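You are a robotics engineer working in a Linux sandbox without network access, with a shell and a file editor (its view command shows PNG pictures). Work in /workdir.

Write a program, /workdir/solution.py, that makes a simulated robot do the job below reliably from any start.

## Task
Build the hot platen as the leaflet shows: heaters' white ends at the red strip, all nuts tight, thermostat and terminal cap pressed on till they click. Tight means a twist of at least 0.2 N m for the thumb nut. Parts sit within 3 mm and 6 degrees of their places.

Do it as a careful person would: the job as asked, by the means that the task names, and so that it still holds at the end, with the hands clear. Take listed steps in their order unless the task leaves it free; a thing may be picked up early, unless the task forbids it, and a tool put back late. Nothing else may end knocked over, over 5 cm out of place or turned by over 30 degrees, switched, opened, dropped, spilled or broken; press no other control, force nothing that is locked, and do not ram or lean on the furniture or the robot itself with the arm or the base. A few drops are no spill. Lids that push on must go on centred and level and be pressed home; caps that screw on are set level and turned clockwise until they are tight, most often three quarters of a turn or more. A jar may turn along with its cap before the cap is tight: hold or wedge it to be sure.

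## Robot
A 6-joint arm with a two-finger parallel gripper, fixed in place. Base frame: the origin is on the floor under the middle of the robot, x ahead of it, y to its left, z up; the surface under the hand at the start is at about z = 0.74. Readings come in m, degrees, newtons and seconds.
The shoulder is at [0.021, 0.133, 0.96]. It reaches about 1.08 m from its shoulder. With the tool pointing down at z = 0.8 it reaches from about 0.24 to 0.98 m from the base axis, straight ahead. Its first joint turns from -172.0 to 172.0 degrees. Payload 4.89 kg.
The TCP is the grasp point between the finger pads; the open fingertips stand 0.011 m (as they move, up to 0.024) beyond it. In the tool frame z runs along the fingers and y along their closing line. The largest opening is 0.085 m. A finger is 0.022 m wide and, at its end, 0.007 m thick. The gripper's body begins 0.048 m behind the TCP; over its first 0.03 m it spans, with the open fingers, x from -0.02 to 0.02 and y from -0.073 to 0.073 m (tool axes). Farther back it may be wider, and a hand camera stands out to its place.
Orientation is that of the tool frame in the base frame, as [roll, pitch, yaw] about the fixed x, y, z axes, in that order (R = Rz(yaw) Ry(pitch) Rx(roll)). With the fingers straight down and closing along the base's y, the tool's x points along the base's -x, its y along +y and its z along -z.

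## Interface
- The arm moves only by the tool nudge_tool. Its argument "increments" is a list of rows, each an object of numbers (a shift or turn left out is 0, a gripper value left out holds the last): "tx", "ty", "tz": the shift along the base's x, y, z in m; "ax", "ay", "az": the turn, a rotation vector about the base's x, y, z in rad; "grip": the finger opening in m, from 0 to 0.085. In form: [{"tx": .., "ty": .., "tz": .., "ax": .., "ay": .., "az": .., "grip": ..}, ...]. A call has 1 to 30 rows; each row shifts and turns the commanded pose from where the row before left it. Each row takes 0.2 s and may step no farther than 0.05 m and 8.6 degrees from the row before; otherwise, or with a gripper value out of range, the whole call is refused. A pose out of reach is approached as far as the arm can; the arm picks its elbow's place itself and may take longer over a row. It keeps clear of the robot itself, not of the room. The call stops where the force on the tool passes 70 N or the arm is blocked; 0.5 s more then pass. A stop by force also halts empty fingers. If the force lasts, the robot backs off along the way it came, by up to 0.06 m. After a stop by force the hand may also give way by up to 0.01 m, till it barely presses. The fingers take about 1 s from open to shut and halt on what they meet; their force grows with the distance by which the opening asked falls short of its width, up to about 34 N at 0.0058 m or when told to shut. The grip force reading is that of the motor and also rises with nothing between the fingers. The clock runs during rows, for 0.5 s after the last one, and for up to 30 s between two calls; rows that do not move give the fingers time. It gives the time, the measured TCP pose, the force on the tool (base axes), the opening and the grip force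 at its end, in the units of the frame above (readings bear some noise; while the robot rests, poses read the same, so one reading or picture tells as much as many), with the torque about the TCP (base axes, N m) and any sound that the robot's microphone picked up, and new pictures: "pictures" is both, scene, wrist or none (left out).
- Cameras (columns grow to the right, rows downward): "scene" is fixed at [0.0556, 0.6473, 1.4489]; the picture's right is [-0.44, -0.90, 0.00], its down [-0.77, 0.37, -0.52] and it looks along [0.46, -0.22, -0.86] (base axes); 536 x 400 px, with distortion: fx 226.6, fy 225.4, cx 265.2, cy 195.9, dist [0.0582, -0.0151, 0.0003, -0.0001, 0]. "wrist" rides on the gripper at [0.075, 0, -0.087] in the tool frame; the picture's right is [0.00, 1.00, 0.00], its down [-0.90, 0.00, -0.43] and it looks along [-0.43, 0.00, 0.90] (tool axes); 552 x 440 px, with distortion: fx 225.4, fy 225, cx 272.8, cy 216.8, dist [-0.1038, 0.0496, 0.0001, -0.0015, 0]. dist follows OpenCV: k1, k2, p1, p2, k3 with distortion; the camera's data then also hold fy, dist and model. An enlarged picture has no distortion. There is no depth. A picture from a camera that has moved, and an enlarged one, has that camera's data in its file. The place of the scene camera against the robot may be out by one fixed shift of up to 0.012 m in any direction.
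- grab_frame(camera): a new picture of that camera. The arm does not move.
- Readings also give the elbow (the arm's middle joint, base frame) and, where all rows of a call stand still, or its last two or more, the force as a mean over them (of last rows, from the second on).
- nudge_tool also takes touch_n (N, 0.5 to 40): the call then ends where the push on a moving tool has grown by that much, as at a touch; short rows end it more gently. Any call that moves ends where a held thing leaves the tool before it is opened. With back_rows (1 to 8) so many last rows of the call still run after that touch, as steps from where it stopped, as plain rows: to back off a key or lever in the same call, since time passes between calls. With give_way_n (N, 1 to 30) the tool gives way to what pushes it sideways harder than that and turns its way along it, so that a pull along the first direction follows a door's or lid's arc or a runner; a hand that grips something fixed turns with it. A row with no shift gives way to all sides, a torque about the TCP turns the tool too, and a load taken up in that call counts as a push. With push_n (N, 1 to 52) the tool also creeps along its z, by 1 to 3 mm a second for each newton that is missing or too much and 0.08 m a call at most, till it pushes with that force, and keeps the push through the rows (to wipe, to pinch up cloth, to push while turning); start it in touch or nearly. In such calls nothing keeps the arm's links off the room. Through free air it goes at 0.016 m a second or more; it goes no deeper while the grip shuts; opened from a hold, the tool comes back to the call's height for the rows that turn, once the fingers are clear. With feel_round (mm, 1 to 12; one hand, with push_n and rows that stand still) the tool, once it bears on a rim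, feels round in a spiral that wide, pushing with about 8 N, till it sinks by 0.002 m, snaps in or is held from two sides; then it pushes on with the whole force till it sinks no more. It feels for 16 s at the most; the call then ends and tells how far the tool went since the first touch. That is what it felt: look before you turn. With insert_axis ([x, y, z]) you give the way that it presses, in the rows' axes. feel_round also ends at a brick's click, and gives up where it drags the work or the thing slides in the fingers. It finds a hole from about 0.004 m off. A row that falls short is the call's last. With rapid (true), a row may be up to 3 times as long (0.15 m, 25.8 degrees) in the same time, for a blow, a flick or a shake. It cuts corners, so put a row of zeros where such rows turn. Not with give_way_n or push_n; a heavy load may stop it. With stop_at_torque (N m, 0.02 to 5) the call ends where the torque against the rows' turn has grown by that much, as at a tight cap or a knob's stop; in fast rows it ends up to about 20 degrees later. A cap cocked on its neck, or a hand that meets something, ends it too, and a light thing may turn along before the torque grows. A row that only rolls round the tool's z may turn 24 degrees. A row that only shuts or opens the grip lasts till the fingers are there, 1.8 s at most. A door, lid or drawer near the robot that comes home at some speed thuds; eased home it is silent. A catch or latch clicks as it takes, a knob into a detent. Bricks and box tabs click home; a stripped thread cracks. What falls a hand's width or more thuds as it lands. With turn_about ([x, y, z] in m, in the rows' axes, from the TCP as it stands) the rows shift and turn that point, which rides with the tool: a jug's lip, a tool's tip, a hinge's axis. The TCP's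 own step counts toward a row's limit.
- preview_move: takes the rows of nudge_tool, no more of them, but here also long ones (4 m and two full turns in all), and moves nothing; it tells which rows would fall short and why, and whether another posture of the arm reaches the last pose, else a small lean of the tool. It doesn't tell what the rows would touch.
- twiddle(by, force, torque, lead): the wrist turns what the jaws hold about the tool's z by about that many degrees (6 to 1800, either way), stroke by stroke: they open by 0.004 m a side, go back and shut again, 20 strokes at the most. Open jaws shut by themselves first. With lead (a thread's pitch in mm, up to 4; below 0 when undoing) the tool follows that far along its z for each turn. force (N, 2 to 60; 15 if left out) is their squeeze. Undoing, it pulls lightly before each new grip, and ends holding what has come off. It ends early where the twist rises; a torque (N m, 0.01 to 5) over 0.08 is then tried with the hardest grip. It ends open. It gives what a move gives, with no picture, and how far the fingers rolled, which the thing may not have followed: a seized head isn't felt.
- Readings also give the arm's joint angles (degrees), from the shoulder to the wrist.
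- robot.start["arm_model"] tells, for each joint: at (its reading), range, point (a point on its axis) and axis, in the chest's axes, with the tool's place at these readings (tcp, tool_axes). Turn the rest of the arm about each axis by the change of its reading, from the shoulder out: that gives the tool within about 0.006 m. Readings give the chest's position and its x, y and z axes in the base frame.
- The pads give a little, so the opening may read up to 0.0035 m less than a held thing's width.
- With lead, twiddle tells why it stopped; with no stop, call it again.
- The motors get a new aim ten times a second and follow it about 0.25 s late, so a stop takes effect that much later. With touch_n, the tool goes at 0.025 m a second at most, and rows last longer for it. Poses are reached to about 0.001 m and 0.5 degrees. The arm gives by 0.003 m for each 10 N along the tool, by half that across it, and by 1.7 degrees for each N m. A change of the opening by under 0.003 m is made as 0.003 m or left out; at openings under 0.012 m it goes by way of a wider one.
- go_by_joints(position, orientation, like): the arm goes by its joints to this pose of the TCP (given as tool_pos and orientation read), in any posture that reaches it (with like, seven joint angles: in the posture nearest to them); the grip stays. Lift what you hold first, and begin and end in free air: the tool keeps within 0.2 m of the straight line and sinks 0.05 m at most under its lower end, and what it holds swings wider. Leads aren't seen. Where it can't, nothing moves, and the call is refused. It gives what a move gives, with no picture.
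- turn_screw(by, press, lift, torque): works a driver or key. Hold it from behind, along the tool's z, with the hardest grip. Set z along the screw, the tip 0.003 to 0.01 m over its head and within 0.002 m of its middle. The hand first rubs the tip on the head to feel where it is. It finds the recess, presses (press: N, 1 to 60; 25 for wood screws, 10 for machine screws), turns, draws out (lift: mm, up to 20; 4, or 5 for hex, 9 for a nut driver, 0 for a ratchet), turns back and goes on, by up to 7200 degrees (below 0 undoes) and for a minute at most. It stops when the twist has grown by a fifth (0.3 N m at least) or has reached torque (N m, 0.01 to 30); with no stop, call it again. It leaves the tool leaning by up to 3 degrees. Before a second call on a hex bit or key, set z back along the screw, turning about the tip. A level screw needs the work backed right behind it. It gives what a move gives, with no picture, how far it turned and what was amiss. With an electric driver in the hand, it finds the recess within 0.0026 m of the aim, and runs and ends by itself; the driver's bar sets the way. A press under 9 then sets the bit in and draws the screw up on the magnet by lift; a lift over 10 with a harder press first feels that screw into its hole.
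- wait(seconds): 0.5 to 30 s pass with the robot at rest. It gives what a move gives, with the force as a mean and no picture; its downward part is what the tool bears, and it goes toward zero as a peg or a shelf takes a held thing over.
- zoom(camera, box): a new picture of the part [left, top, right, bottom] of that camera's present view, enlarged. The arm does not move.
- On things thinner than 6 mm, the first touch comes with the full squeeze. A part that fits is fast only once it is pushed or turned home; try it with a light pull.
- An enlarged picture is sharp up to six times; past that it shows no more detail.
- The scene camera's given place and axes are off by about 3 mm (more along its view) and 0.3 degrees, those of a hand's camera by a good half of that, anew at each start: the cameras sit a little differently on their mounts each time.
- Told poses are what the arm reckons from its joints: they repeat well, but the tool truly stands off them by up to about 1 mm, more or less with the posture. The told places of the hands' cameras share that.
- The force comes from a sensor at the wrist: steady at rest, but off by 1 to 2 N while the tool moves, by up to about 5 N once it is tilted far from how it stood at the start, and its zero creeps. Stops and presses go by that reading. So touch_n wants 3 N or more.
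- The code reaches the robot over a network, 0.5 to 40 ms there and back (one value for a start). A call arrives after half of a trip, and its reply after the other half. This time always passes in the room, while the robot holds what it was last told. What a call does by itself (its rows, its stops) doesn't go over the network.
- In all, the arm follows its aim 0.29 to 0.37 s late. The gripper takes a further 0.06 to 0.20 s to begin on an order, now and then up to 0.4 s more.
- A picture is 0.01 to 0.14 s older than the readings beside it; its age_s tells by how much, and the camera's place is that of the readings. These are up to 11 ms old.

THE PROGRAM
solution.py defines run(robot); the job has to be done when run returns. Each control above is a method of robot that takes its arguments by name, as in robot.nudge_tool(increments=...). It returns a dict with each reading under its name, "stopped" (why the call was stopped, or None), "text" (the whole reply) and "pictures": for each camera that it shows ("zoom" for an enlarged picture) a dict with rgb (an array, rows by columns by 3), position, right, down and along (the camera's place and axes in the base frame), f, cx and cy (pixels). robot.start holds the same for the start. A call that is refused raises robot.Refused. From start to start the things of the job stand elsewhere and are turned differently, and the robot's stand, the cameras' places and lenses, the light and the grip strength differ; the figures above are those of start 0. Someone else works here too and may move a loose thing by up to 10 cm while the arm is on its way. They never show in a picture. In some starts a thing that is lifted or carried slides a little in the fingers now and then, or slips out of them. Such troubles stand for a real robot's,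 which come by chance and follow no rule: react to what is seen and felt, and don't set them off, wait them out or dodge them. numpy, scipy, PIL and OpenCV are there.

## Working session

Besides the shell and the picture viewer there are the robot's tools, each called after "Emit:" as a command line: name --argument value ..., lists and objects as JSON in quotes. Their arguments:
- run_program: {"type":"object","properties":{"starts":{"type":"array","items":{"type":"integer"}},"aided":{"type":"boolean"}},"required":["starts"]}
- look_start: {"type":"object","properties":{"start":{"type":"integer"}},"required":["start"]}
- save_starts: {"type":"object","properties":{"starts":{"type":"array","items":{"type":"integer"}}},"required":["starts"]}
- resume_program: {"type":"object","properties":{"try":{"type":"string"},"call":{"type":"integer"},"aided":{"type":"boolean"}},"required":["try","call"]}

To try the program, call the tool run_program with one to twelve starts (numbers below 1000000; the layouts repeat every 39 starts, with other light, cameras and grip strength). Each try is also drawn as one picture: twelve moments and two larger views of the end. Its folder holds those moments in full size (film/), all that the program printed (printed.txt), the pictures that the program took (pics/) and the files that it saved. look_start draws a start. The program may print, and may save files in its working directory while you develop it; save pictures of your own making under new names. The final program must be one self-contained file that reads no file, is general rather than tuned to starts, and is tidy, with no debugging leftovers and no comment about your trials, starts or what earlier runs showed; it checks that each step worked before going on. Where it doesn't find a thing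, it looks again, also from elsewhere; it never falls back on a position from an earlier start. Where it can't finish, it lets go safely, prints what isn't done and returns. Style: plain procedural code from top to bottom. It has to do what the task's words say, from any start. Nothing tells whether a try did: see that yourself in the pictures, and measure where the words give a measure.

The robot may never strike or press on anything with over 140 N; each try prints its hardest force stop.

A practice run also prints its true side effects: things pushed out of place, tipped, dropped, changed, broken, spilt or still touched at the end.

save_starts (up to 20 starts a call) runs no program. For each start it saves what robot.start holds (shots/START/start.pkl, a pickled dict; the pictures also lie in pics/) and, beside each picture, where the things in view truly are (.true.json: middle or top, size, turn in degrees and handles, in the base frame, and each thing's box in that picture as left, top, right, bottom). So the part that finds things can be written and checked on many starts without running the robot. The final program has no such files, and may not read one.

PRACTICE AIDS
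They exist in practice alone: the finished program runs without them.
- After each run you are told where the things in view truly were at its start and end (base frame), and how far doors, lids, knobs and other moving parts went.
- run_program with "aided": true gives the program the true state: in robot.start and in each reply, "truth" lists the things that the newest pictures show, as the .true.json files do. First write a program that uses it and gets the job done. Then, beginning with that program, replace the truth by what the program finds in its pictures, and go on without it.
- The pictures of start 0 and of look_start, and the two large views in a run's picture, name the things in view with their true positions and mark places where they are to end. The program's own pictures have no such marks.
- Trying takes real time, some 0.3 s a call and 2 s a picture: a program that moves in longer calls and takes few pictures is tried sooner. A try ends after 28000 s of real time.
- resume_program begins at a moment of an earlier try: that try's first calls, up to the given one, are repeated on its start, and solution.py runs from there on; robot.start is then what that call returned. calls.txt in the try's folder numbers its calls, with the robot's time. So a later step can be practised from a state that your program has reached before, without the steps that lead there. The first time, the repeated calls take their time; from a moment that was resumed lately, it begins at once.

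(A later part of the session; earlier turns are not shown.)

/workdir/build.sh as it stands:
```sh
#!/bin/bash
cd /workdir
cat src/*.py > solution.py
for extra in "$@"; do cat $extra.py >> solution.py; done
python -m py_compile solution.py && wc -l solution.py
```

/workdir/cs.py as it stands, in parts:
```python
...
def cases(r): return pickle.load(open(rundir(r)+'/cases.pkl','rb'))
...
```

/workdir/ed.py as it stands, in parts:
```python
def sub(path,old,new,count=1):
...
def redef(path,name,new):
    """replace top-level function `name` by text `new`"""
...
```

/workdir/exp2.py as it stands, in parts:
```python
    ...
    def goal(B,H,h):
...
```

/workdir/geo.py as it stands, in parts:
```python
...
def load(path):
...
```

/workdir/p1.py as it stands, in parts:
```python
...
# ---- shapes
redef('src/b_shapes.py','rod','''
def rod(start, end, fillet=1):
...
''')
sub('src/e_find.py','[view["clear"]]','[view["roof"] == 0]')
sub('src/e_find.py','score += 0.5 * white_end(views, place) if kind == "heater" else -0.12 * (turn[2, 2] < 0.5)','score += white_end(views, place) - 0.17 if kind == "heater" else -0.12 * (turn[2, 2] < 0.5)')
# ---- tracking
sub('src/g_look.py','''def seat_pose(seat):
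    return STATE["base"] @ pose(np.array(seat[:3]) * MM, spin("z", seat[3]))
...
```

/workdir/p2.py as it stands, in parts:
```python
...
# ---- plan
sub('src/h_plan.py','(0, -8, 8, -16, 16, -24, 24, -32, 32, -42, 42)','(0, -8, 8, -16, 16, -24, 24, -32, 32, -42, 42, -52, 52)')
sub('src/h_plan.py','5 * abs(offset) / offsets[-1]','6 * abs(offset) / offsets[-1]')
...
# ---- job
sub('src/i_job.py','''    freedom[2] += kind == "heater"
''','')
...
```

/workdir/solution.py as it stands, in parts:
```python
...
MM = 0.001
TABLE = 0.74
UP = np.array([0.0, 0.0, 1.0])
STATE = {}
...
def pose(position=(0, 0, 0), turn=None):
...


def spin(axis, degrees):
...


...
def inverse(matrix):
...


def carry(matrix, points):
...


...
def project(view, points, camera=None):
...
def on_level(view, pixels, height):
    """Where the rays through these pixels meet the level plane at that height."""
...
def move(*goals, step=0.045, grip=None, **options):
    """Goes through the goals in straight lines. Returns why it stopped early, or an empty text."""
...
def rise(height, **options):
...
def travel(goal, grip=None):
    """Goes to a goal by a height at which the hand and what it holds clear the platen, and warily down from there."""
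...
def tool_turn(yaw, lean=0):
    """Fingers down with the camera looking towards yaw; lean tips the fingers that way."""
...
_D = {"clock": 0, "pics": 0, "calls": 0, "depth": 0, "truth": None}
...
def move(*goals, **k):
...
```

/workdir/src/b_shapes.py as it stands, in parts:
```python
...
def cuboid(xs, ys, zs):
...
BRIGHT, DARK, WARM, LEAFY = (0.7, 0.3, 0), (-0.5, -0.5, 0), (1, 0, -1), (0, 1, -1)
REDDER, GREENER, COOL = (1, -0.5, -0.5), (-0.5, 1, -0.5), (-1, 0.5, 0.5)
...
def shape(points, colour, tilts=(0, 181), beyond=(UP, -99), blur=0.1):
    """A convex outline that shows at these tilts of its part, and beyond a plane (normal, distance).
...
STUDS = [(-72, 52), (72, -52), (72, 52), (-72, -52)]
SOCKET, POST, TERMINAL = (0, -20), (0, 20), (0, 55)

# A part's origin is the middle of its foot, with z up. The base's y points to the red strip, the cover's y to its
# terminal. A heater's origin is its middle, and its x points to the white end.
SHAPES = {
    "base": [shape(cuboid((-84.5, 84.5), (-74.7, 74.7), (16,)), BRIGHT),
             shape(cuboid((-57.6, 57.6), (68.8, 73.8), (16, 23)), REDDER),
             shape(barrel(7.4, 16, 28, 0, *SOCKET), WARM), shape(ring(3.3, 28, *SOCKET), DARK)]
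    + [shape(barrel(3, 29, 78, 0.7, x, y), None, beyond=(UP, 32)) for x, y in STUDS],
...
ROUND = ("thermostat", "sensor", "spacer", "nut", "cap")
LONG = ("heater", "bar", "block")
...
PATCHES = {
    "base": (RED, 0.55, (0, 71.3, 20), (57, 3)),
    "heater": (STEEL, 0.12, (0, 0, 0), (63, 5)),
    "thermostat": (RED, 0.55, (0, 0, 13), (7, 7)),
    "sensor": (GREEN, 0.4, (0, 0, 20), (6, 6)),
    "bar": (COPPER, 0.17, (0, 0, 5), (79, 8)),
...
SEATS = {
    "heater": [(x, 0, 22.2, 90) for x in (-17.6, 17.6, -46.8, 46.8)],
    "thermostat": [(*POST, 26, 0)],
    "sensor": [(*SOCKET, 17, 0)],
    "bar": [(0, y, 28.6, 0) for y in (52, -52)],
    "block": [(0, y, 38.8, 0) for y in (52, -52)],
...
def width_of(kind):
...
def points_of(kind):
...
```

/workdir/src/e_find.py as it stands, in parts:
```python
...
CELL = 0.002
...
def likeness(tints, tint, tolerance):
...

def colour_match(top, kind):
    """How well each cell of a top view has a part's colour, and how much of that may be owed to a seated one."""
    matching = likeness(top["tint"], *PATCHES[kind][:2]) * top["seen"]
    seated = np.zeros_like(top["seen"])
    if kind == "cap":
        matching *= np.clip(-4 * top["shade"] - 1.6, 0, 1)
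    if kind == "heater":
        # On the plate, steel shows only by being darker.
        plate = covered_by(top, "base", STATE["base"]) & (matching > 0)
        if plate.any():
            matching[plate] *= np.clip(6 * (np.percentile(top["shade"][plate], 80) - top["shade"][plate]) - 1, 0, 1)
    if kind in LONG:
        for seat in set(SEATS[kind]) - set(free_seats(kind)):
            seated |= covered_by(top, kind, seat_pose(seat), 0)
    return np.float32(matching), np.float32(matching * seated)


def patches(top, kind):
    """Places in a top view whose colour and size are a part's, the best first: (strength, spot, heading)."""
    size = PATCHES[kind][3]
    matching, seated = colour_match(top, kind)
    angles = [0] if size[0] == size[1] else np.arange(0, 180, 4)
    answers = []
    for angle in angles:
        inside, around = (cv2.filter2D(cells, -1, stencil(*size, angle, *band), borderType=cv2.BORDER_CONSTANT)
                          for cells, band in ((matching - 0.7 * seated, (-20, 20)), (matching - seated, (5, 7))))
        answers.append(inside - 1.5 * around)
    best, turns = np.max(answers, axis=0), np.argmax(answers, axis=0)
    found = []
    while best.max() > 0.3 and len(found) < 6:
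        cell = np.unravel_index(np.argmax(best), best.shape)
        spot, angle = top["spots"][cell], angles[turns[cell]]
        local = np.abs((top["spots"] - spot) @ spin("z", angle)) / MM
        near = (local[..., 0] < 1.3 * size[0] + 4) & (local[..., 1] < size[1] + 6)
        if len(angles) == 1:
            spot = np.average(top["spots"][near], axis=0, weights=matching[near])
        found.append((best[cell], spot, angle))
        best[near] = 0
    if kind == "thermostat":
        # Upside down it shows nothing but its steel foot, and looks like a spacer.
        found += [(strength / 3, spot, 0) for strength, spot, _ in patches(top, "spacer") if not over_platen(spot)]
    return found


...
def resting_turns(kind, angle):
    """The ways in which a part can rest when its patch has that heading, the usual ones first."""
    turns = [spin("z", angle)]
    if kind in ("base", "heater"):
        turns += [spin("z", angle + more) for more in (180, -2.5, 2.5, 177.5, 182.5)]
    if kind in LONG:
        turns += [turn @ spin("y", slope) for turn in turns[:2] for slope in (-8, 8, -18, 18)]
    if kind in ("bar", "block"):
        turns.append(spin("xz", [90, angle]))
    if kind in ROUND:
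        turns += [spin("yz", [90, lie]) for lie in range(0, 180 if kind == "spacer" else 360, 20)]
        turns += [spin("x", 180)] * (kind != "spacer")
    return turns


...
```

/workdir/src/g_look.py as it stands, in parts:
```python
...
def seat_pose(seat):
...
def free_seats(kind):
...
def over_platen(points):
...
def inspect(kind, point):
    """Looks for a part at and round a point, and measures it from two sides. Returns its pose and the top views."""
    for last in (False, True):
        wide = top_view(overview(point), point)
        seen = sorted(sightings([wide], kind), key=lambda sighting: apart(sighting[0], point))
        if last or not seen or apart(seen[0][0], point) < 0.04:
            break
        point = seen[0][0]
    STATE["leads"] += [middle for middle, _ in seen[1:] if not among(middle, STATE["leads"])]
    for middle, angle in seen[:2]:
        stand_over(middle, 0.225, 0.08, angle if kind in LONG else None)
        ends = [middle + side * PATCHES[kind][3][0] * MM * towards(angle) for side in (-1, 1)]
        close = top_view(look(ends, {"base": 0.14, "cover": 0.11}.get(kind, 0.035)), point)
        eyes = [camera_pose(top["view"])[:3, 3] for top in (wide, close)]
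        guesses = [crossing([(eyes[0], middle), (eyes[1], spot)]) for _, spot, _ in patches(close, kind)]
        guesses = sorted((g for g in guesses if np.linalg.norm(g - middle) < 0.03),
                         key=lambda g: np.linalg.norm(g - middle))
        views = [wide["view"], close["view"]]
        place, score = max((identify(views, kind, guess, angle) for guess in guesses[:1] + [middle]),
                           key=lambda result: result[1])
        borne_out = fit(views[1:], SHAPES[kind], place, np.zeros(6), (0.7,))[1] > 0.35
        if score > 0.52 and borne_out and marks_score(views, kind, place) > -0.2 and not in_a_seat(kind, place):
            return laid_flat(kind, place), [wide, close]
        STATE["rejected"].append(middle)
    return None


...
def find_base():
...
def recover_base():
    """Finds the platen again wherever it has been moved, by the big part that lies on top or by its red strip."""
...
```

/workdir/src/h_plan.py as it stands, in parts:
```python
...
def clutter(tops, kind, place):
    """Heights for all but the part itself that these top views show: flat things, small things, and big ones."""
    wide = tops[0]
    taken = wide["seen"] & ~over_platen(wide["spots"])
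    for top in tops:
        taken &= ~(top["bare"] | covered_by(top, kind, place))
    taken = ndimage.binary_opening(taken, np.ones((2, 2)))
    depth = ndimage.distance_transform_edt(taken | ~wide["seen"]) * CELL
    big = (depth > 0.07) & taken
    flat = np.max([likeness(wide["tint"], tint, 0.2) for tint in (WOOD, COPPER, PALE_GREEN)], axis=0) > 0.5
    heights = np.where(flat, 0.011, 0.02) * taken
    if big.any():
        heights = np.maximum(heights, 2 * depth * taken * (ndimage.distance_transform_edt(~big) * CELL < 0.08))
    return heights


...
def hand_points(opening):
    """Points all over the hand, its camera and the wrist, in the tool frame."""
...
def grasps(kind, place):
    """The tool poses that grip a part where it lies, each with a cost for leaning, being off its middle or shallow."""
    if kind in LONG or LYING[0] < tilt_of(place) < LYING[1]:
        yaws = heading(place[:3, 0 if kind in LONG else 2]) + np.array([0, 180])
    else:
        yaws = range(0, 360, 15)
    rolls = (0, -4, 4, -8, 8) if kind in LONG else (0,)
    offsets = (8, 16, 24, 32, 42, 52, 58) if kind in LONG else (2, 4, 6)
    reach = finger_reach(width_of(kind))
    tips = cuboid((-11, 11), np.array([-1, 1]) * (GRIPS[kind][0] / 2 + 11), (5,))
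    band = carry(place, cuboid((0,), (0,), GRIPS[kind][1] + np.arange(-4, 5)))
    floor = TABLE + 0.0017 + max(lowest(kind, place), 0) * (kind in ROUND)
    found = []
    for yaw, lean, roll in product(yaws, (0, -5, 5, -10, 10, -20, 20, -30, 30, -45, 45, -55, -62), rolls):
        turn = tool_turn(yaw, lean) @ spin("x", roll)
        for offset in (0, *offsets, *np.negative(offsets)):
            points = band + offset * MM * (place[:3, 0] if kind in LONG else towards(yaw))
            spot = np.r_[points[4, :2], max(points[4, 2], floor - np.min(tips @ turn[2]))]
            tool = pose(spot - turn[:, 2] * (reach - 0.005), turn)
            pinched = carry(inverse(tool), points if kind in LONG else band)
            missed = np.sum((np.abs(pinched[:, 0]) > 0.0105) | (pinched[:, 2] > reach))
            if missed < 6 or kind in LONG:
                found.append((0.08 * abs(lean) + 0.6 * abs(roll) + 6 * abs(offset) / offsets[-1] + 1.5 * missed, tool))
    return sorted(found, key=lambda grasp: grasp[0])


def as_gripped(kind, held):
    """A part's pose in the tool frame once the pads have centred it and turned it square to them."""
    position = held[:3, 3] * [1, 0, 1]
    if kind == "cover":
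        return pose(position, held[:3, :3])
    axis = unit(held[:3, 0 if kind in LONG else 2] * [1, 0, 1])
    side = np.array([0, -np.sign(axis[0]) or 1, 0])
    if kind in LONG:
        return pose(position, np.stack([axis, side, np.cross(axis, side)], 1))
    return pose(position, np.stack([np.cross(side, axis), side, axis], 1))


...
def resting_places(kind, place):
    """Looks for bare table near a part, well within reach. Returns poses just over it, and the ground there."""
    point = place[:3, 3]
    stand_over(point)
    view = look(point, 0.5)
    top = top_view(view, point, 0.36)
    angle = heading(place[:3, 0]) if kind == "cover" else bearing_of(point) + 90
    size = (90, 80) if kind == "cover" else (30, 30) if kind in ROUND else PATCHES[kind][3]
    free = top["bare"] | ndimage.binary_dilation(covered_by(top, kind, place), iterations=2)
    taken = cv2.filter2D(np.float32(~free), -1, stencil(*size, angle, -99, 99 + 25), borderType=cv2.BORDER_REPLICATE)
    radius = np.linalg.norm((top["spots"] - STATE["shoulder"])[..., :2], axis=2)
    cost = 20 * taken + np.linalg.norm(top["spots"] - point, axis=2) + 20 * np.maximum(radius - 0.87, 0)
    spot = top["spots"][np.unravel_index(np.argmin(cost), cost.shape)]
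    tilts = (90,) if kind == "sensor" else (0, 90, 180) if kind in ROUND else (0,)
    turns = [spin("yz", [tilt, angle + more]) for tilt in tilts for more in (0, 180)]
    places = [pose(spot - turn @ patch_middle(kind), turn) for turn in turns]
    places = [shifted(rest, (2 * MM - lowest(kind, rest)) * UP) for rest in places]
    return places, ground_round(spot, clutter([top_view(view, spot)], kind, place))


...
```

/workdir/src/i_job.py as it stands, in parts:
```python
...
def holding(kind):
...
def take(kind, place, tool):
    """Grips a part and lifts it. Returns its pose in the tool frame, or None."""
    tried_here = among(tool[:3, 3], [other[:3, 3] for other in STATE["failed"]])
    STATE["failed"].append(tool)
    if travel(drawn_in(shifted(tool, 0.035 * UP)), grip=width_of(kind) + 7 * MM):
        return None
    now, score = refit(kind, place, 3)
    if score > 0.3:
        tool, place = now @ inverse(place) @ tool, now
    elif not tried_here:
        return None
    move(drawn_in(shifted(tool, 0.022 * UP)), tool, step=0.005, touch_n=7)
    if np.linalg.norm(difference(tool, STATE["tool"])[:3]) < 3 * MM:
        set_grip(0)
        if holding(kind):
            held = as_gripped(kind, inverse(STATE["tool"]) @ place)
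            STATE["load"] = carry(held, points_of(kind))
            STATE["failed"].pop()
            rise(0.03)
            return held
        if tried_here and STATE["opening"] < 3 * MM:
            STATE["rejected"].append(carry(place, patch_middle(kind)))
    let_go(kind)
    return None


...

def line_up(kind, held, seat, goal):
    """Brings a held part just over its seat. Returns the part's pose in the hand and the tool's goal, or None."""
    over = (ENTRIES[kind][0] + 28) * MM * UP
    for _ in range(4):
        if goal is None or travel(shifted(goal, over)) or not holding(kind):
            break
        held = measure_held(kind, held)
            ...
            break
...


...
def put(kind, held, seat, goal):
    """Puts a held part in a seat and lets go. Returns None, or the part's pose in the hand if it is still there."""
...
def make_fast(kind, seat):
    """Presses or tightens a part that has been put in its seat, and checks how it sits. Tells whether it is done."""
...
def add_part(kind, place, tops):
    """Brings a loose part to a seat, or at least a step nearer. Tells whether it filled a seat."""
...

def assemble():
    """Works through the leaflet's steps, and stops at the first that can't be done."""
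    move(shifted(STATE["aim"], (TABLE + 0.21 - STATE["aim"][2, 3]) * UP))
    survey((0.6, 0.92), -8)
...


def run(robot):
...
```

```bash
cd /workdir && ls runs | tr '\n' ' ' | cut -c1-1500; echo; ls runs/022_start3 runs/021_start3; for d in runs/022_start3 runs/021_start3 runs/019_start0 runs/020_start45; do ls $d/pics 2>/dev/null | wc -l; done; ls shots | wc -l; python sm.py 022 190 | awk 'BEGIN{n=0} /^==/{n=0} {n++; if(n<=14) print}'
```

```text
002_start1 003_start1 004_start1 005_start1 006_start1 007_start0 007_start2 007_start4 010_start1 011_start1 012_start1 013_start1 014_start0 014_start10 014_start14 014_start3 014_start4 014_start45 014_start50 014_start56 014_start58 014_start88 014_start91 014_start96 015_start1 015_start2 016_start2 017_start0 017_start1 017_start2 018_start1 018_start10 018_start14 018_start17 018_start2 018_start3 018_start4 018_start7 019_start0 019_start11 019_start12 019_start13 019_start15 019_start16 019_start17 019_start2 019_start5 019_start6 019_start8 019_start9 020_start18 020_start19 020_start45 020_start50 020_start58 020_start87 020_start91 020_start96 021_start1 021_start10 021_start11 021_start12 021_start16 021_start2 021_start3 021_start5 021_start6 021_start7 021_start8 021_start9 022_start1 022_start10 022_start11 022_start12 022_start2 022_start3 022_start5 022_start6 022_start7 022_start8 022_start9 

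runs/021_start3:
calls.txt
cases.pkl
film.png
log.txt
printed.txt
solution.py

runs/022_start3:
calls.txt
cases.pkl
film.png
log.txt
printed.txt
solution.py
0
0
0
0
60
== 022_start1 1657 c1062 p308 END 20 | The platen is built.
    71s p22 heater NO: [DROP platen]
    99s p26 heater NO: c23.8 set_down
   135s p32 heater NO: refit 0.0257@p33 TAKEFAIL@p33
   190s p44 heater NO: c28.2 set_down
   229s p50 heater NO: [DROP platen]
   265s p55 heater NO: <tilt5 z28> cinf set_down
   339s p68 heater NO: [DROP platen]
   368s p72 heater NO: err[-4,-4,0]@p72 <tilt1 z27> cinf cinf shove
   383s p77 heater NO: n75 LOWERFAIL@p80 LOWERFAIL@p82 LOWERFAIL@p84 set_down
   466s p87 heater NO: c24.2 touch7@c305 TAKEFAIL@p90
   490s p93 heater NO: c24.2 touch7@c321 TAKEFAIL@p96
   515s p99 heater NO: c24.1 c14.3 shove
   543s p103 heater ok: <tilt8 z15> cr5
== 022_start2 729 c475 p194 END 4 | Not done: thermostat (1), sensor (1), bar (2), block (2), spacer (4), cover (1), nut (4), cap (1)
    75s p22 heater ok: slid[2,-1,0,0,-3,0] s0.83@p24
   238s p53 heater NO: n42 n44 n46 n47 n50 cinf cinf touch8@c153 shove
   268s p58 heater NO: cinf touch7@c169 TAKEFAIL@p61
   397s p98 heater NO: n65 n68 n69 n70 n71 n73 n74 n76 n78 n80 SURVEY@p80 cinf cinf touch8@c253 shove
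   429s p103 heater NO: cinf set_down
   507s p116 thermostat NO: [DROP platen]
  end: thermostat n121 n123 n126 n128 SURVEY@p128 n146 n149 n152 n153 SURVEY@p153 n186 n188 n189 n191 n193 n194
== 022_start3 832 c540 p190 END 14 | Not done: cover (1), nut (4), cap (1)
   203s p46 heater ok: n44
   351s p74 bar NO: [DROP platen]
   382s p78 bar ok: <tilt14 z17>
   511s p99 spacer NO: refit 0.00922@p100 TAKEFAIL@p100
   676s p137 cover NO: [DROP platen]
  end: cover n140 n141 n142 SURVEY@p142 n159 SURVEY@p159 n190
== 022_start5 858 c590 p205 END 13 | Not done: spacer (1), cover (1), nut (4), cap (1)
   108s p29 heater NO: [DROP platen]
   138s p33 heater ok: err[-5,-2,1]@p33 <tilt0 z29> err[-3,-2,1]@p34
   482s p96 spacer NO: [DROP platen]
   513s p101 spacer NO: <tilt90 z8> c18.5 set_down
   620s p123 spacer NO: [DROP platen]
   651s p128 spacer ok: n126
  end: spacer n137 n138 n141 n143 n144 n145 n146 n147 SURVEY@p147 n164 n166 n168 n169 SURVEY@p169 n200 n201 n202 n203 n204 n205
== 022_start6 1161 c707 p206 END 20 | The platen is built.
   114s p29 heater NO: cinf set_down
   268s p56 thermostat NO: THUD@c169 [DROP platen]
   337s p67 sensor NO: [DROP platen]
   370s p72 sensor NO: <tilt88 z6> cinf c79.1 cr38 touch7@c230 TAKEFAIL@p75
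   395s p78 sensor NO: <tilt91 z7> cinf c94.6 cr33 shove
   425s p82 sensor ok: <tilt89 z6> c41.5 c36.6 cr22
   552s p104 block NO: [DROP platen]
   588s p109 block ok: <tilt16 z23> feel
   632s p116 block NO: [DROP platen]
   664s p120 block ok: <tilt17 z23> feel
   757s p135 spacer ok: track[0,0,0] s0.51@p140
   906s p164 nut NO: [DROP platen]
   943s p168 nut ok: <tilt0 z68>
== 022_start7 846 c571 p199 END 13 | Not done: spacer (1), cover (1), nut (4), cap (1)
    73s p22 heater ok: <tilt9 z16>
   200s p46 heater ok: n44
   315s p67 bar NO: [DROP platen]
   345s p72 bar ok: <tilt13 z17>
   387s p79 bar NO: [DROP platen]
   608s p121 spacer NO: [DROP platen]
  end: spacer n135 n137 n138 n139 n140 SURVEY@p140 n157 n158 n159 n162 n163 SURVEY@p163 n191 n193 n195 n198 n199
== 022_start8 1592 c1062 p314 END 20 | The platen is built.
   112s p29 heater NO: [DROP table]
   180s p41 heater NO: cinf set_down
   296s p61 thermostat NO: THUD@c200 [DROP table]
   361s p72 sensor NO: THUD@c244 [DROP table]
   423s p83 bar NO: THUD@c285 [DROP table]
   488s p94 bar NO: THUD@c331 [DROP table]
   602s p112 block NO: refit 0.000428@p113 TAKEFAIL@p113
   727s p140 spacer NO: THUD@c489 [DROP table]
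   794s p154 spacer NO: <tilt89 z8> c133 cr82 shove
   822s p158 spacer NO: <tilt89 z8> c35.2 set_down
   858s p164 spacer NO: <tilt89 z8> c19.4 touch7@c572 TAKEFAIL@p167
   883s p170 spacer NO: <tilt91 z8> c38.8 touch7@c588 TAKEFAIL@p173
   904s p176 spacer NO: <tilt90 z8> c58.8 touch7@c604 TAKEFAIL@p179
== 022_start9 1245 c781 p223 END 20 | The platen is built.
   139s p35 heater NO: THUD@c92 [DROP platen]
   169s p39 heater NO: cinf c33.4 cr23 set_down
   283s p59 heater NO: LEFT THE@c177
   310s p63 heater NO: [DROP platen]
   344s p68 heater NO: c67.7 set_down
   752s p139 spacer NO: THUD@c467 [DROP platen]
   784s p144 spacer NO: <tilt92 z8> cinf shove
   809s p148 spacer NO: <tilt94 z9> c35.5 set_down
   847s p154 spacer NO: <tilt91 z8> c16 set_down
   924s p168 spacer NO: LEFT THE@c568
  1175s p213 cap NO: [DROP platen]
  1210s p217 cap ok: <tilt0 z67>
== 022_start10 500 c342 p143 END 4 | Not done: thermostat (1), sensor (1), bar (2), block (2), spacer (4), cover (1), nut (4), cap (1)
   245s p54 thermostat NO: [DROP platen]
  end: thermostat n60 n62 n64 n65 n67 n68 n70 SURVEY@p70 n93 n96 n97 n99 n101 SURVEY@p101 n138 n140 n141 n143
== 022_start11 886 c597 p215 END 13 | Not done: spacer (1), cover (1), nut (4), cap (1)
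   190s p43 heater ok: cr4
   311s p64 bar NO: [DROP platen]
   340s p69 bar ok: <tilt11 z20>
   377s p76 bar NO: refit 0.0@p77 TAKEFAIL@p77
   523s p102 spacer NO: [DROP platen]
  end: spacer n132 n133 n134 n135 n136 n137 n141 n142 n143 n146 n147 n150 SURVEY@p150 n167 n171 n173 n174 n176 n178 SURVEY@p178 n210 n211 n212 n214 n215
== 022_start12 4158 c2030 p394 END 19 | Not done: cap (1)
   181s p43 heater NO: THUD@c124 [DROP table]
   244s p54 thermostat NO: [DROP table]
   276s p59 thermostat NO: <tilt179 z18> c47 set_down
   312s p65 thermostat NO: <tilt91 z8> refit 0.158@p67 TAKEFAIL@p67
   335s p71 thermostat NO: <tilt89 z8> c18.5 cr5 set_down
   421s p84 sensor NO: THUD@c277 [DROP table]
   483s p95 bar NO: [DROP table]
   550s p106 bar NO: THUD@c363 [DROP table]
   716s p139 spacer NO: [DROP table]
   755s p147 spacer ok: n145 feel
   791s p155 spacer NO: THUD@c525 [DROP table]
   865s p172 spacer NO: n167 n168 <tilt90 z8> c19.3 set_down
  1045s p205 nut NO: THUD@c704 [DROP table]
```

```bash
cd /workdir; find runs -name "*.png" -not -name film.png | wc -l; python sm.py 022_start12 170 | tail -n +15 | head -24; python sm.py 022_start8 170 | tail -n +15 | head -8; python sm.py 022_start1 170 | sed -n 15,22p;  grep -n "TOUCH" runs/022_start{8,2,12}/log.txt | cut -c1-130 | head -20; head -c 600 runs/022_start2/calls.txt
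```

```text
61
  1118s p218 nut NO: <tilt90 z12> cinf shove
  1148s p222 nut NO: THUD@c771 [DROP table]
  1181s p227 nut NO: <tilt179 z15> c49.6 set_down
  1224s p233 nut NO: <tilt90 z12> set_down
  1301s p246 cap NO: THUD@c866 [DROP table]
  1334s p251 cap NO: feel feel feel LOWERFAIL@p255 feel feel feel LOWERFAIL@p258 feel feel feel LOWERFAIL@p261 set_down
  1618s p264 cap NO: feel feel feel LOWERFAIL@p268 feel feel feel LOWERFAIL@p271 feel feel feel LOWERFAIL@p274 set_down
  1889s p277 cap NO: c22.7 c22.7 feel feel feel LOWERFAIL@p282 feel feel feel LOWERFAIL@p285 feel feel feel LOWERFAIL@p288 set_down
  2165s p291 cap NO: c26.6 c26.6 shove
  2196s p295 cap NO: feel feel feel LOWERFAIL@p299 feel feel feel LOWERFAIL@p302 feel feel feel LOWERFAIL@p305 set_down
  2466s p308 cap NO: feel feel feel LOWERFAIL@p312 feel feel feel LOWERFAIL@p315 feel feel feel LOWERFAIL@p318 set_down
  2736s p321 cap NO: c22.9 c22.9 feel feel feel LOWERFAIL@p326 feel feel feel LOWERFAIL@p329 feel feel feel LOWERFAIL@p332 set_down
  3012s p335 cap NO: c26.6 c26.6 shove
  3043s p339 cap NO: feel feel feel LOWERFAIL@p343 feel feel feel LOWERFAIL@p346 feel feel feel LOWERFAIL@p349 set_down
  3313s p352 cap NO: feel feel feel LOWERFAIL@p356 feel feel feel LOWERFAIL@p359 feel feel feel LOWERFAIL@p362 set_down
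  3584s p365 cap NO: c22.2 c22.2 feel feel feel LOWERFAIL@p370 feel feel feel LOWERFAIL@p373 feel feel feel LOWERFAIL@p376 set_down
  3859s p379 cap NO: c27.2 c27.2 shove
  3890s p383 cap NO: feel feel feel LOWERFAIL@p387 feel feel feel LOWERFAIL@p390 feel feel feel LOWERFAIL@p393 set_down
   925s p182 spacer NO: <tilt90 z8> c70.8 shove
   952s p186 spacer NO: <tilt90 z8> c14.4 TAKEFAIL@p187
   965s p190 spacer NO: <tilt91 z8> c33.7 set_down
  1036s p204 cover NO: LEFT THE@c689
  1063s p209 cover NO: LEFT THE@c707
  1195s p232 nut NO: LEFT THE@c798
  1220s p236 nut NO: <tilt179 z15> c49.5 set_down
  1262s p242 nut NO: <tilt90 z12> touch7@c839 TAKEFAIL@p245
   661s p136 heater NO: n109 n110 n111 n112 n113 n114 n115 n117 n118 SURVEY@p118 <tilt1 z28> cinf cinf shove
   691s p140 heater NO: <tilt4 z29> cinf set_down
   940s p181 block NO: LEFT THE@c598 set_down
   974s p185 block ok: feel feel track[-7,2,0] s0.55@p189
  1033s p192 block NO: LEFT THE@c649
  1188s p220 spacer NO: [DROP platen]
  1218s p225 spacer NO: <tilt90 z8> c34.8 set_down
  1251s p231 spacer NO: <tilt89 z8> c35 set_down
runs/022_start8/log.txt:542:   873 c572 p166      TOUCH at [ 5.1 -0.9 -3.7 -0.4 -0.5 0.3] lean 44
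runs/022_start8/log.txt:560:   894 c588 p172      TOUCH at [ 26.9 -0.8 -18.5 -0.4 -0.3 0.3] lean 55
runs/022_start8/log.txt:578:   915 c604 p178      TOUCH at [ 8.1 -0.1 -8.4 0.1 -0.3 0. ] lean 45
runs/022_start8/log.txt:800:  1274 c839 p244      TOUCH at [ 11.3 0.1 -11. -0. -0.5 0. ] lean 44
runs/022_start8/log.txt:815:  1298 c857 p250      TOUCH at [ 11.4 0. -10.3 0.1 -0.3 -0. ] lean 45
runs/022_start8/log.txt:832:  1322 c875 p256      TOUCH at [ 12.8 0.2 -13.7 0.1 -0.4 -0.1] lean 44
runs/022_start2/log.txt:134:   257 c153 p54      TOUCH at [ 0.1 -53.8 -0.2 0.2 0. -0.2] lean 0
runs/022_start2/log.txt:152:   282 c169 p60      TOUCH at [ -0. -0.3 -13.9 -0.1 -0. -0.2] lean 0
runs/022_start2/log.txt:232:   417 c253 p99      TOUCH at [ 0.2 -18.3 -0.4 -0.1 -0.3 -0.1] lean 0
1 1.4 s nudge_tool
2 5.0 s nudge_tool
3 5.0 s zoom
4 7.3 s nudge_tool
5 7.3 s zoom
6 9.6 s nudge_tool
7 9.6 s zoom
8 11.9 s nudge_tool
9 11.9 s zoom
10 14.2 s nudge_tool
11 14.2 s zoom
12 16.6 s nudge_tool
13 16.6 s zoom
14 18.8 s nudge_tool
15 18.9 s zoom
16 21.3 s nudge_tool
17 21.4 s zoom
18 23.6 s nudge_tool
19 23.7 s zoom
20 25.9 s nudge_tool
21 26.0 s zoom
22 28.2 s nudge_tool
23 28.3 s zoom
24 30.6 s nudge_tool
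25 30.6 s zoom
26 32.9 s nudge_tool
27 32.9 s zoom
28 35.2 s nudge_tool
29 35.2 s zoom
30 44.4 s nudge_tool
31 44.4 s zoom
32 47.4 s nudge_tool
33 47.4 s zoom
34 51.0 s nudge_too
```

```bash
cd /workdir && cat > e4.py <<'EOF'
from ed import *
redef('src/e_find.py','covered_by','''
def covered_by(top, points, margin=2):
    """The cells of a top view in which the solid with these corner points shows."""
    cells = np.zeros(top["seen"].shape, np.uint8)
    corner = top["spots"][0, 0]
    shadow = on_level(top["view"], project(top["view"], points), corner[2])
    cv2.fillConvexPoly(cells, cv2.convexHull(np.int32((shadow - corner)[:, :2] / CELL + 0.5)), 1)
    return top["seen"] & (cv2.dilate(cells, None, iterations=margin) > 0)
''')
redef('src/e_find.py','colour_match','''
def colour_match(top, kind):
    """How well each cell of a top view has a part's colour, and how much of that is owed to the platen."""
    matching = likeness(top["tint"], *PATCHES[kind][:2]) * top["seen"]
    known = np.zeros_like(top["seen"])
    if kind == "cap":
        matching *= np.clip(-4 * top["shade"] - 1.6, 0, 1)
    if kind == "heater":
        # On the plate, steel shows only by being darker.
        plate = covered_by(top, carry(STATE["base"], points_of("base"))) & (matching > 0)
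        if plate.any():
            matching[plate] *= np.clip(6 * (np.percentile(top["shade"][plate], 80) - top["shade"][plate]) - 1, 0, 1)
    if kind == "thermostat":
        known = covered_by(top, carry(STATE["base"], STRIP), 1)
    for other, seat in STATE["placed"]:
        if other == kind and kind in LONG:
            known |= covered_by(top, carry(seat_pose(seat), points_of(kind)), 0)
    return np.float32(matching), np.float32(matching * known)
''')
s=open('src/e_find.py').read()
s=s.replace('matching, seated = colour','matching, known = colour').replace('0.7 * seated','0.7 * known').replace('(matching - seated,','(matching - known,').replace('weights=matching[near])','weights=(matching - 0.9 * known)[near])')
open('src/e_find.py','w').write(s)
sub('src/b_shapes.py','SOCKET, POST, TERMINAL = (0, -20), (0, 20), (0, 55)\n','SOCKET, POST, TERMINAL = (0, -20), (0, 20), (0, 55)\nSTRIP = cuboid((-57.6, 57.6), (68.8, 73.8), (16, 23))\n')
sub('src/b_shapes.py','''(16,)), BRIGHT),
             shape(cuboid((-57.6, 57.6), (68.8, 73.8), (16, 23)), REDDER),
''','''(16,)), BRIGHT), shape(STRIP, REDDER),
''')
sub('src/h_plan.py','covered_by(top, kind, place))\n','covered_by(top, carry(place, points_of(kind))))\n')
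sub('src/h_plan.py','ndimage.binary_dilation(covered_by(top, kind, place), iterations=2)','covered_by(top, carry(place, points_of(kind)), 4)')
sub('src/g_look.py','''    if kind == "thermostat":
        own += [*carry(STATE["base"], cuboid(range(-56, 57, 8), (71,), (20,))), carry(seat_pose(SEATS[kind][0]), 0 * UP)]
''','')
sub('src/e_find.py','''    if kind in ROUND:
        turns += [spin("yz", [90, lie])''','''    if kind == "cover":
        turns += [spin("zyz", [angle - way, slope, way]) for slope in (15, 30) for way in range(0, 360, 45)]
    if kind in ROUND:
        turns += [spin("yz", [90, lie])''')
sub('src/g_look.py','''        guesses = sorted((g for g in guesses if np.linalg.norm(g - middle) < 0.03),''','''        guesses = sorted((g for g in guesses if np.linalg.norm(g - middle) < (0.03 if kind in ROUND else 0.06)),''')
sub('src/h_plan.py','''        turn = tool_turn(yaw, lean) @ spin("x", roll)
        for offset''','''        turn = tool_turn(yaw, lean) @ spin("x", roll)
        askew = 0.6 * abs(roll) if kind in LONG else 30 * abs(turn[:, 1] @ place[:3, 2])
        for offset''')
sub('src/h_plan.py','0.08 * abs(lean) + 0.6 * abs(roll) + 6','0.08 * abs(lean) + askew + 6')
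sub('src/i_job.py','''def line_up(''','''def skirt_platen(goal):
    """Carries a small part round the platen's near side to a corner, not over the gaps between the heaters."""
    here, there = (carry(inverse(STATE["base"]), tool[:3, 3]) for tool in (STATE["aim"], goal))
    side = np.sign(there[0]) * 0.115
    corners = [(-side, max(here[1], -0.105)), (-side, -0.105)] * bool(here[0] * side < 0 and here[1] > -0.09)
    corners += [(side, -0.105)] * bool(abs(here[0] - side) > 0.02 and (corners or here[1] < -0.075))
    stops = [pose(carry(STATE["base"], (x, y, 0.125)), goal[:3, :3]) for x, y in corners + [(side, there[1])]]
    return travel(stops[0]) or move(*map(drawn_in, stops))


def line_up(''')
redef('src/i_job.py','assemble','''
def recheck():
    """After a mishap, strikes off the parts that lie loose in their seats and are no longer there."""
    for kind, seat in list(STATE["placed"]):
        exposed = {"heater": len(free_seats("bar")) == 2, "sensor": bool(free_seats("cover"))}.get(kind)
        if exposed and not make_fast(kind, seat):
            STATE["placed"].remove((kind, seat))


def assemble():
    """Works through the leaflet's steps, and stops at the first that can't be done."""
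    kind, setbacks = None, 0
    for _ in range(80):
        due = [other for other in SEATS if free_seats(other)]
        if due and kind != due[0]:
            kind = due[0]
            list_leads(kind)
        found = due and setbacks < 14 and search(kind)
        if not found:
            return
        if add_part(kind, *found):
            if setbacks:
                recover_base()
                recheck()
            STATE["failed"].clear()
            STATE["leads"] = [lead for lead in STATE["leads"] if not over_platen(lead)]
            setbacks = 0
        else:
            setbacks += 1
            recover_base()
''')
sub('src/i_job.py','''    try:
        assemble()
''','''    try:
        rise(TABLE + 0.21 - STATE["aim"][2, 3])
        survey((0.6, 0.92), -8)
        if find_base():
            assemble()
''')
sub('src/i_job.py','''    if holding(kind):
        held = put(''','''    if holding(kind) and kind == "spacer" and not over_platen(place[:3, 3]):
        skirt_platen(goal)
    if holding(kind):
        held = put(''')
EOF
python e4.py
cat > mkres.py <<'EOF'
"""mkres.py RUN PIC [stop_after_n_placed]: builds solution.py that resumes with the state saved at that picture's case"""
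import sys,pickle,re,subprocess,numpy as np
r,p=sys.argv[1],int(sys.argv[2]); more=int(sys.argv[3]) if len(sys.argv)>3 else 1
C=pickle.load(open('runs/%s/cases.pkl'%r,'rb')); c=min((c for c in C if c['name']=='inspect' and c['pic']>=p),key=lambda c:c['pic'])
L=open('runs/%s/log.txt'%r).read()
call=int(re.search(r' c(\d+) p%d +> inspect'%c['p0'],L)[1]); b=re.search(r'table_bearings.*\[ *(-?\d+) +(-?\d+)',L)
S=dict(mount=c['mount'].tolist(),mount_error=c['mount_error'].tolist(),table_tint=c['tint'].tolist(),base=c['base'].tolist(),shoulder=c['shoulder'].tolist(),bearings=[int(b[1])/1e3,int(b[2])/1e3])
open('resume.py','w').write('''
class _Stop(Exception): pass
_S, _PLACED, _LEAD, _MORE = %r, %r, %r, %d
def _resumed(robot):
    lens = robot.grab_frame(camera="wrist")["pictures"]["wrist"]; _D["pics"] = 0
    STATE.update({k: np.array(v) for k, v in _S.items()}, robot=robot, lens=lens, load=np.zeros((0, 3)), clicked=False, hands={kind: hand_points(width_of(kind) + 6 * MM) for kind in SEATS}, placed=list(_PLACED), failed=[], survey=[])
    call("wait", seconds=0.5)
    try: assemble()
    except _Stop: pass
    print([(k, len(free_seats(k))) for k in SEATS if free_seats(k)])
_run = _resumed
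_list_leads, _search, _survey = list_leads, search, survey
def list_leads(kind):
    _list_leads(kind)
    if not _D.get("led"): STATE["leads"].insert(0, np.array(_LEAD)); _D["led"] = True
def search(kind):
    if len(STATE["placed"]) >= len(_PLACED) + _MORE or _D["calls"] > 220: raise _Stop
    return _search(kind)
def survey(radii, spare):
    if len(radii) > 2: raise _Stop
    _survey(radii, spare)
'''%(S,c['placed'],c['args'][1].tolist(),more))
subprocess.run(['./build.sh','dev','resume']); print('call',call,c['args'][0],c['args'][1].round(3))
EOF
cat > keep.sh <<'EOF'
#!/bin/bash
# copies a run's pictures out of runs/ so that they survive a restart
cd /workdir; for d in runs/$1*; do n=$(basename $d); mkdir -p kept/$n; cp -r $d/pics kept/$n/img; done; du -sh kept
EOF
chmod +x keep.sh; python mkres.py 022_start12 250
```

```text
1766 solution.py
call 871 cap [0.662 0.335 0.74 ]
```

```bash
cd /workdir && ls && wc -l src/*.py && cat build.sh && cat mkres.py
```

```text
__pycache__
b1.txt
b2.txt
ba0.py
bench.py
build.sh
cross.py
cs.py
dev.py
drop.py
e1.py
e2.py
e3.py
e4.py
ed.py
exp1.py
exp2.py
exp3.py
exp_head.py
geo.py
keep.sh
lg.sh
lib0.py
meas.py
meas2.py
mkres.py
modeA.py
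modeB.py
mont.py
mount1.npy
off.py
p1.py
p2.py
p3.py
p4.py
p5.py
pics
pm.py
pq.py
resume.py
runs
shots
slips.py
sm.py
solution.py
src
src_v1
src_v2
src_v3
start0
stop_nut.py
t1.py
t10.py
t11.py
t12.py
t13.py
t14.py
t15.py
t16.py
t17.py
t18.py
t19.py
t2.py
t20.py
t21.py
t22.py
t23.py
t24.py
t25.py
t26.py
t3.py
t4.py
t5.py
t6.py
t7.py
t8.py
t9.py
   70 src/a_head.py
  163 src/b_shapes.py
  166 src/c_fit.py
   17 src/d_view.py
  195 src/e_find.py
  174 src/f_arm.py
  261 src/g_look.py
  198 src/h_plan.py
  393 src/i_job.py
 1637 total
#!/bin/bash
cd /workdir
cat src/*.py > solution.py
for extra in "$@"; do cat $extra.py >> solution.py; done
python -m py_compile solution.py && wc -l solution.py
"""mkres.py RUN PIC [stop_after_n_placed]: builds solution.py that resumes with the state saved at that picture's case"""
import sys,pickle,re,subprocess,numpy as np
r,p=sys.argv[1],int(sys.argv[2]); more=int(sys.argv[3]) if len(sys.argv)>3 else 1
C=pickle.load(open('runs/%s/cases.pkl'%r,'rb')); c=min((c for c in C if c['name']=='inspect' and c['pic']>=p),key=lambda c:c['pic'])
L=open('runs/%s/log.txt'%r).read()
call=int(re.search(r' c(\d+) p%d +> inspect'%c['p0'],L)[1]); b=re.search(r'table_bearings.*\[ *(-?\d+) +(-?\d+)',L)
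S=dict(mount=c['mount'].tolist(),mount_error=c['mount_error'].tolist(),table_tint=c['tint'].tolist(),base=c['base'].tolist(),shoulder=c['shoulder'].tolist(),bearings=[int(b[1])/1e3,int(b[2])/1e3])
open('resume.py','w').write('''
class _Stop(Exception): pass
_S, _PLACED, _LEAD, _MORE = %r, %r, %r, %d
def _resumed(robot):
    lens = robot.grab_frame(camera="wrist")["pictures"]["wrist"]; _D["pics"] = 0
    STATE.update({k: np.array(v) for k, v in _S.items()}, robot=robot, lens=lens, load=np.zeros((0, 3)), clicked=False, hands={kind: hand_points(width_of(kind) + 6 * MM) for kind in SEATS}, placed=list(_PLACED), failed=[], survey=[])
    call("wait", seconds=0.5)
    try: assemble()
    except _Stop: pass
    print([(k, len(free_seats(k))) for k in SEATS if free_seats(k)])
_run = _resumed
_list_leads, _search, _survey = list_leads, search, survey
def list_leads(kind):
    _list_leads(kind)
    if not _D.get("led"): STATE["leads"].insert(0, np.array(_LEAD)); _D["led"] = True
def search(kind):
    if len(STATE["placed"]) >= len(_PLACED) + _MORE or _D["calls"] > 220: raise _Stop
    return _search(kind)
def survey(radii, spare):
    if len(radii) > 2: raise _Stop
    _survey(radii, spare)
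'''%(S,c['placed'],c['args'][1].tolist(),more))
subprocess.run(['./build.sh','dev','resume']); print('call',call,c['args'][0],c['args'][1].round(3))
```

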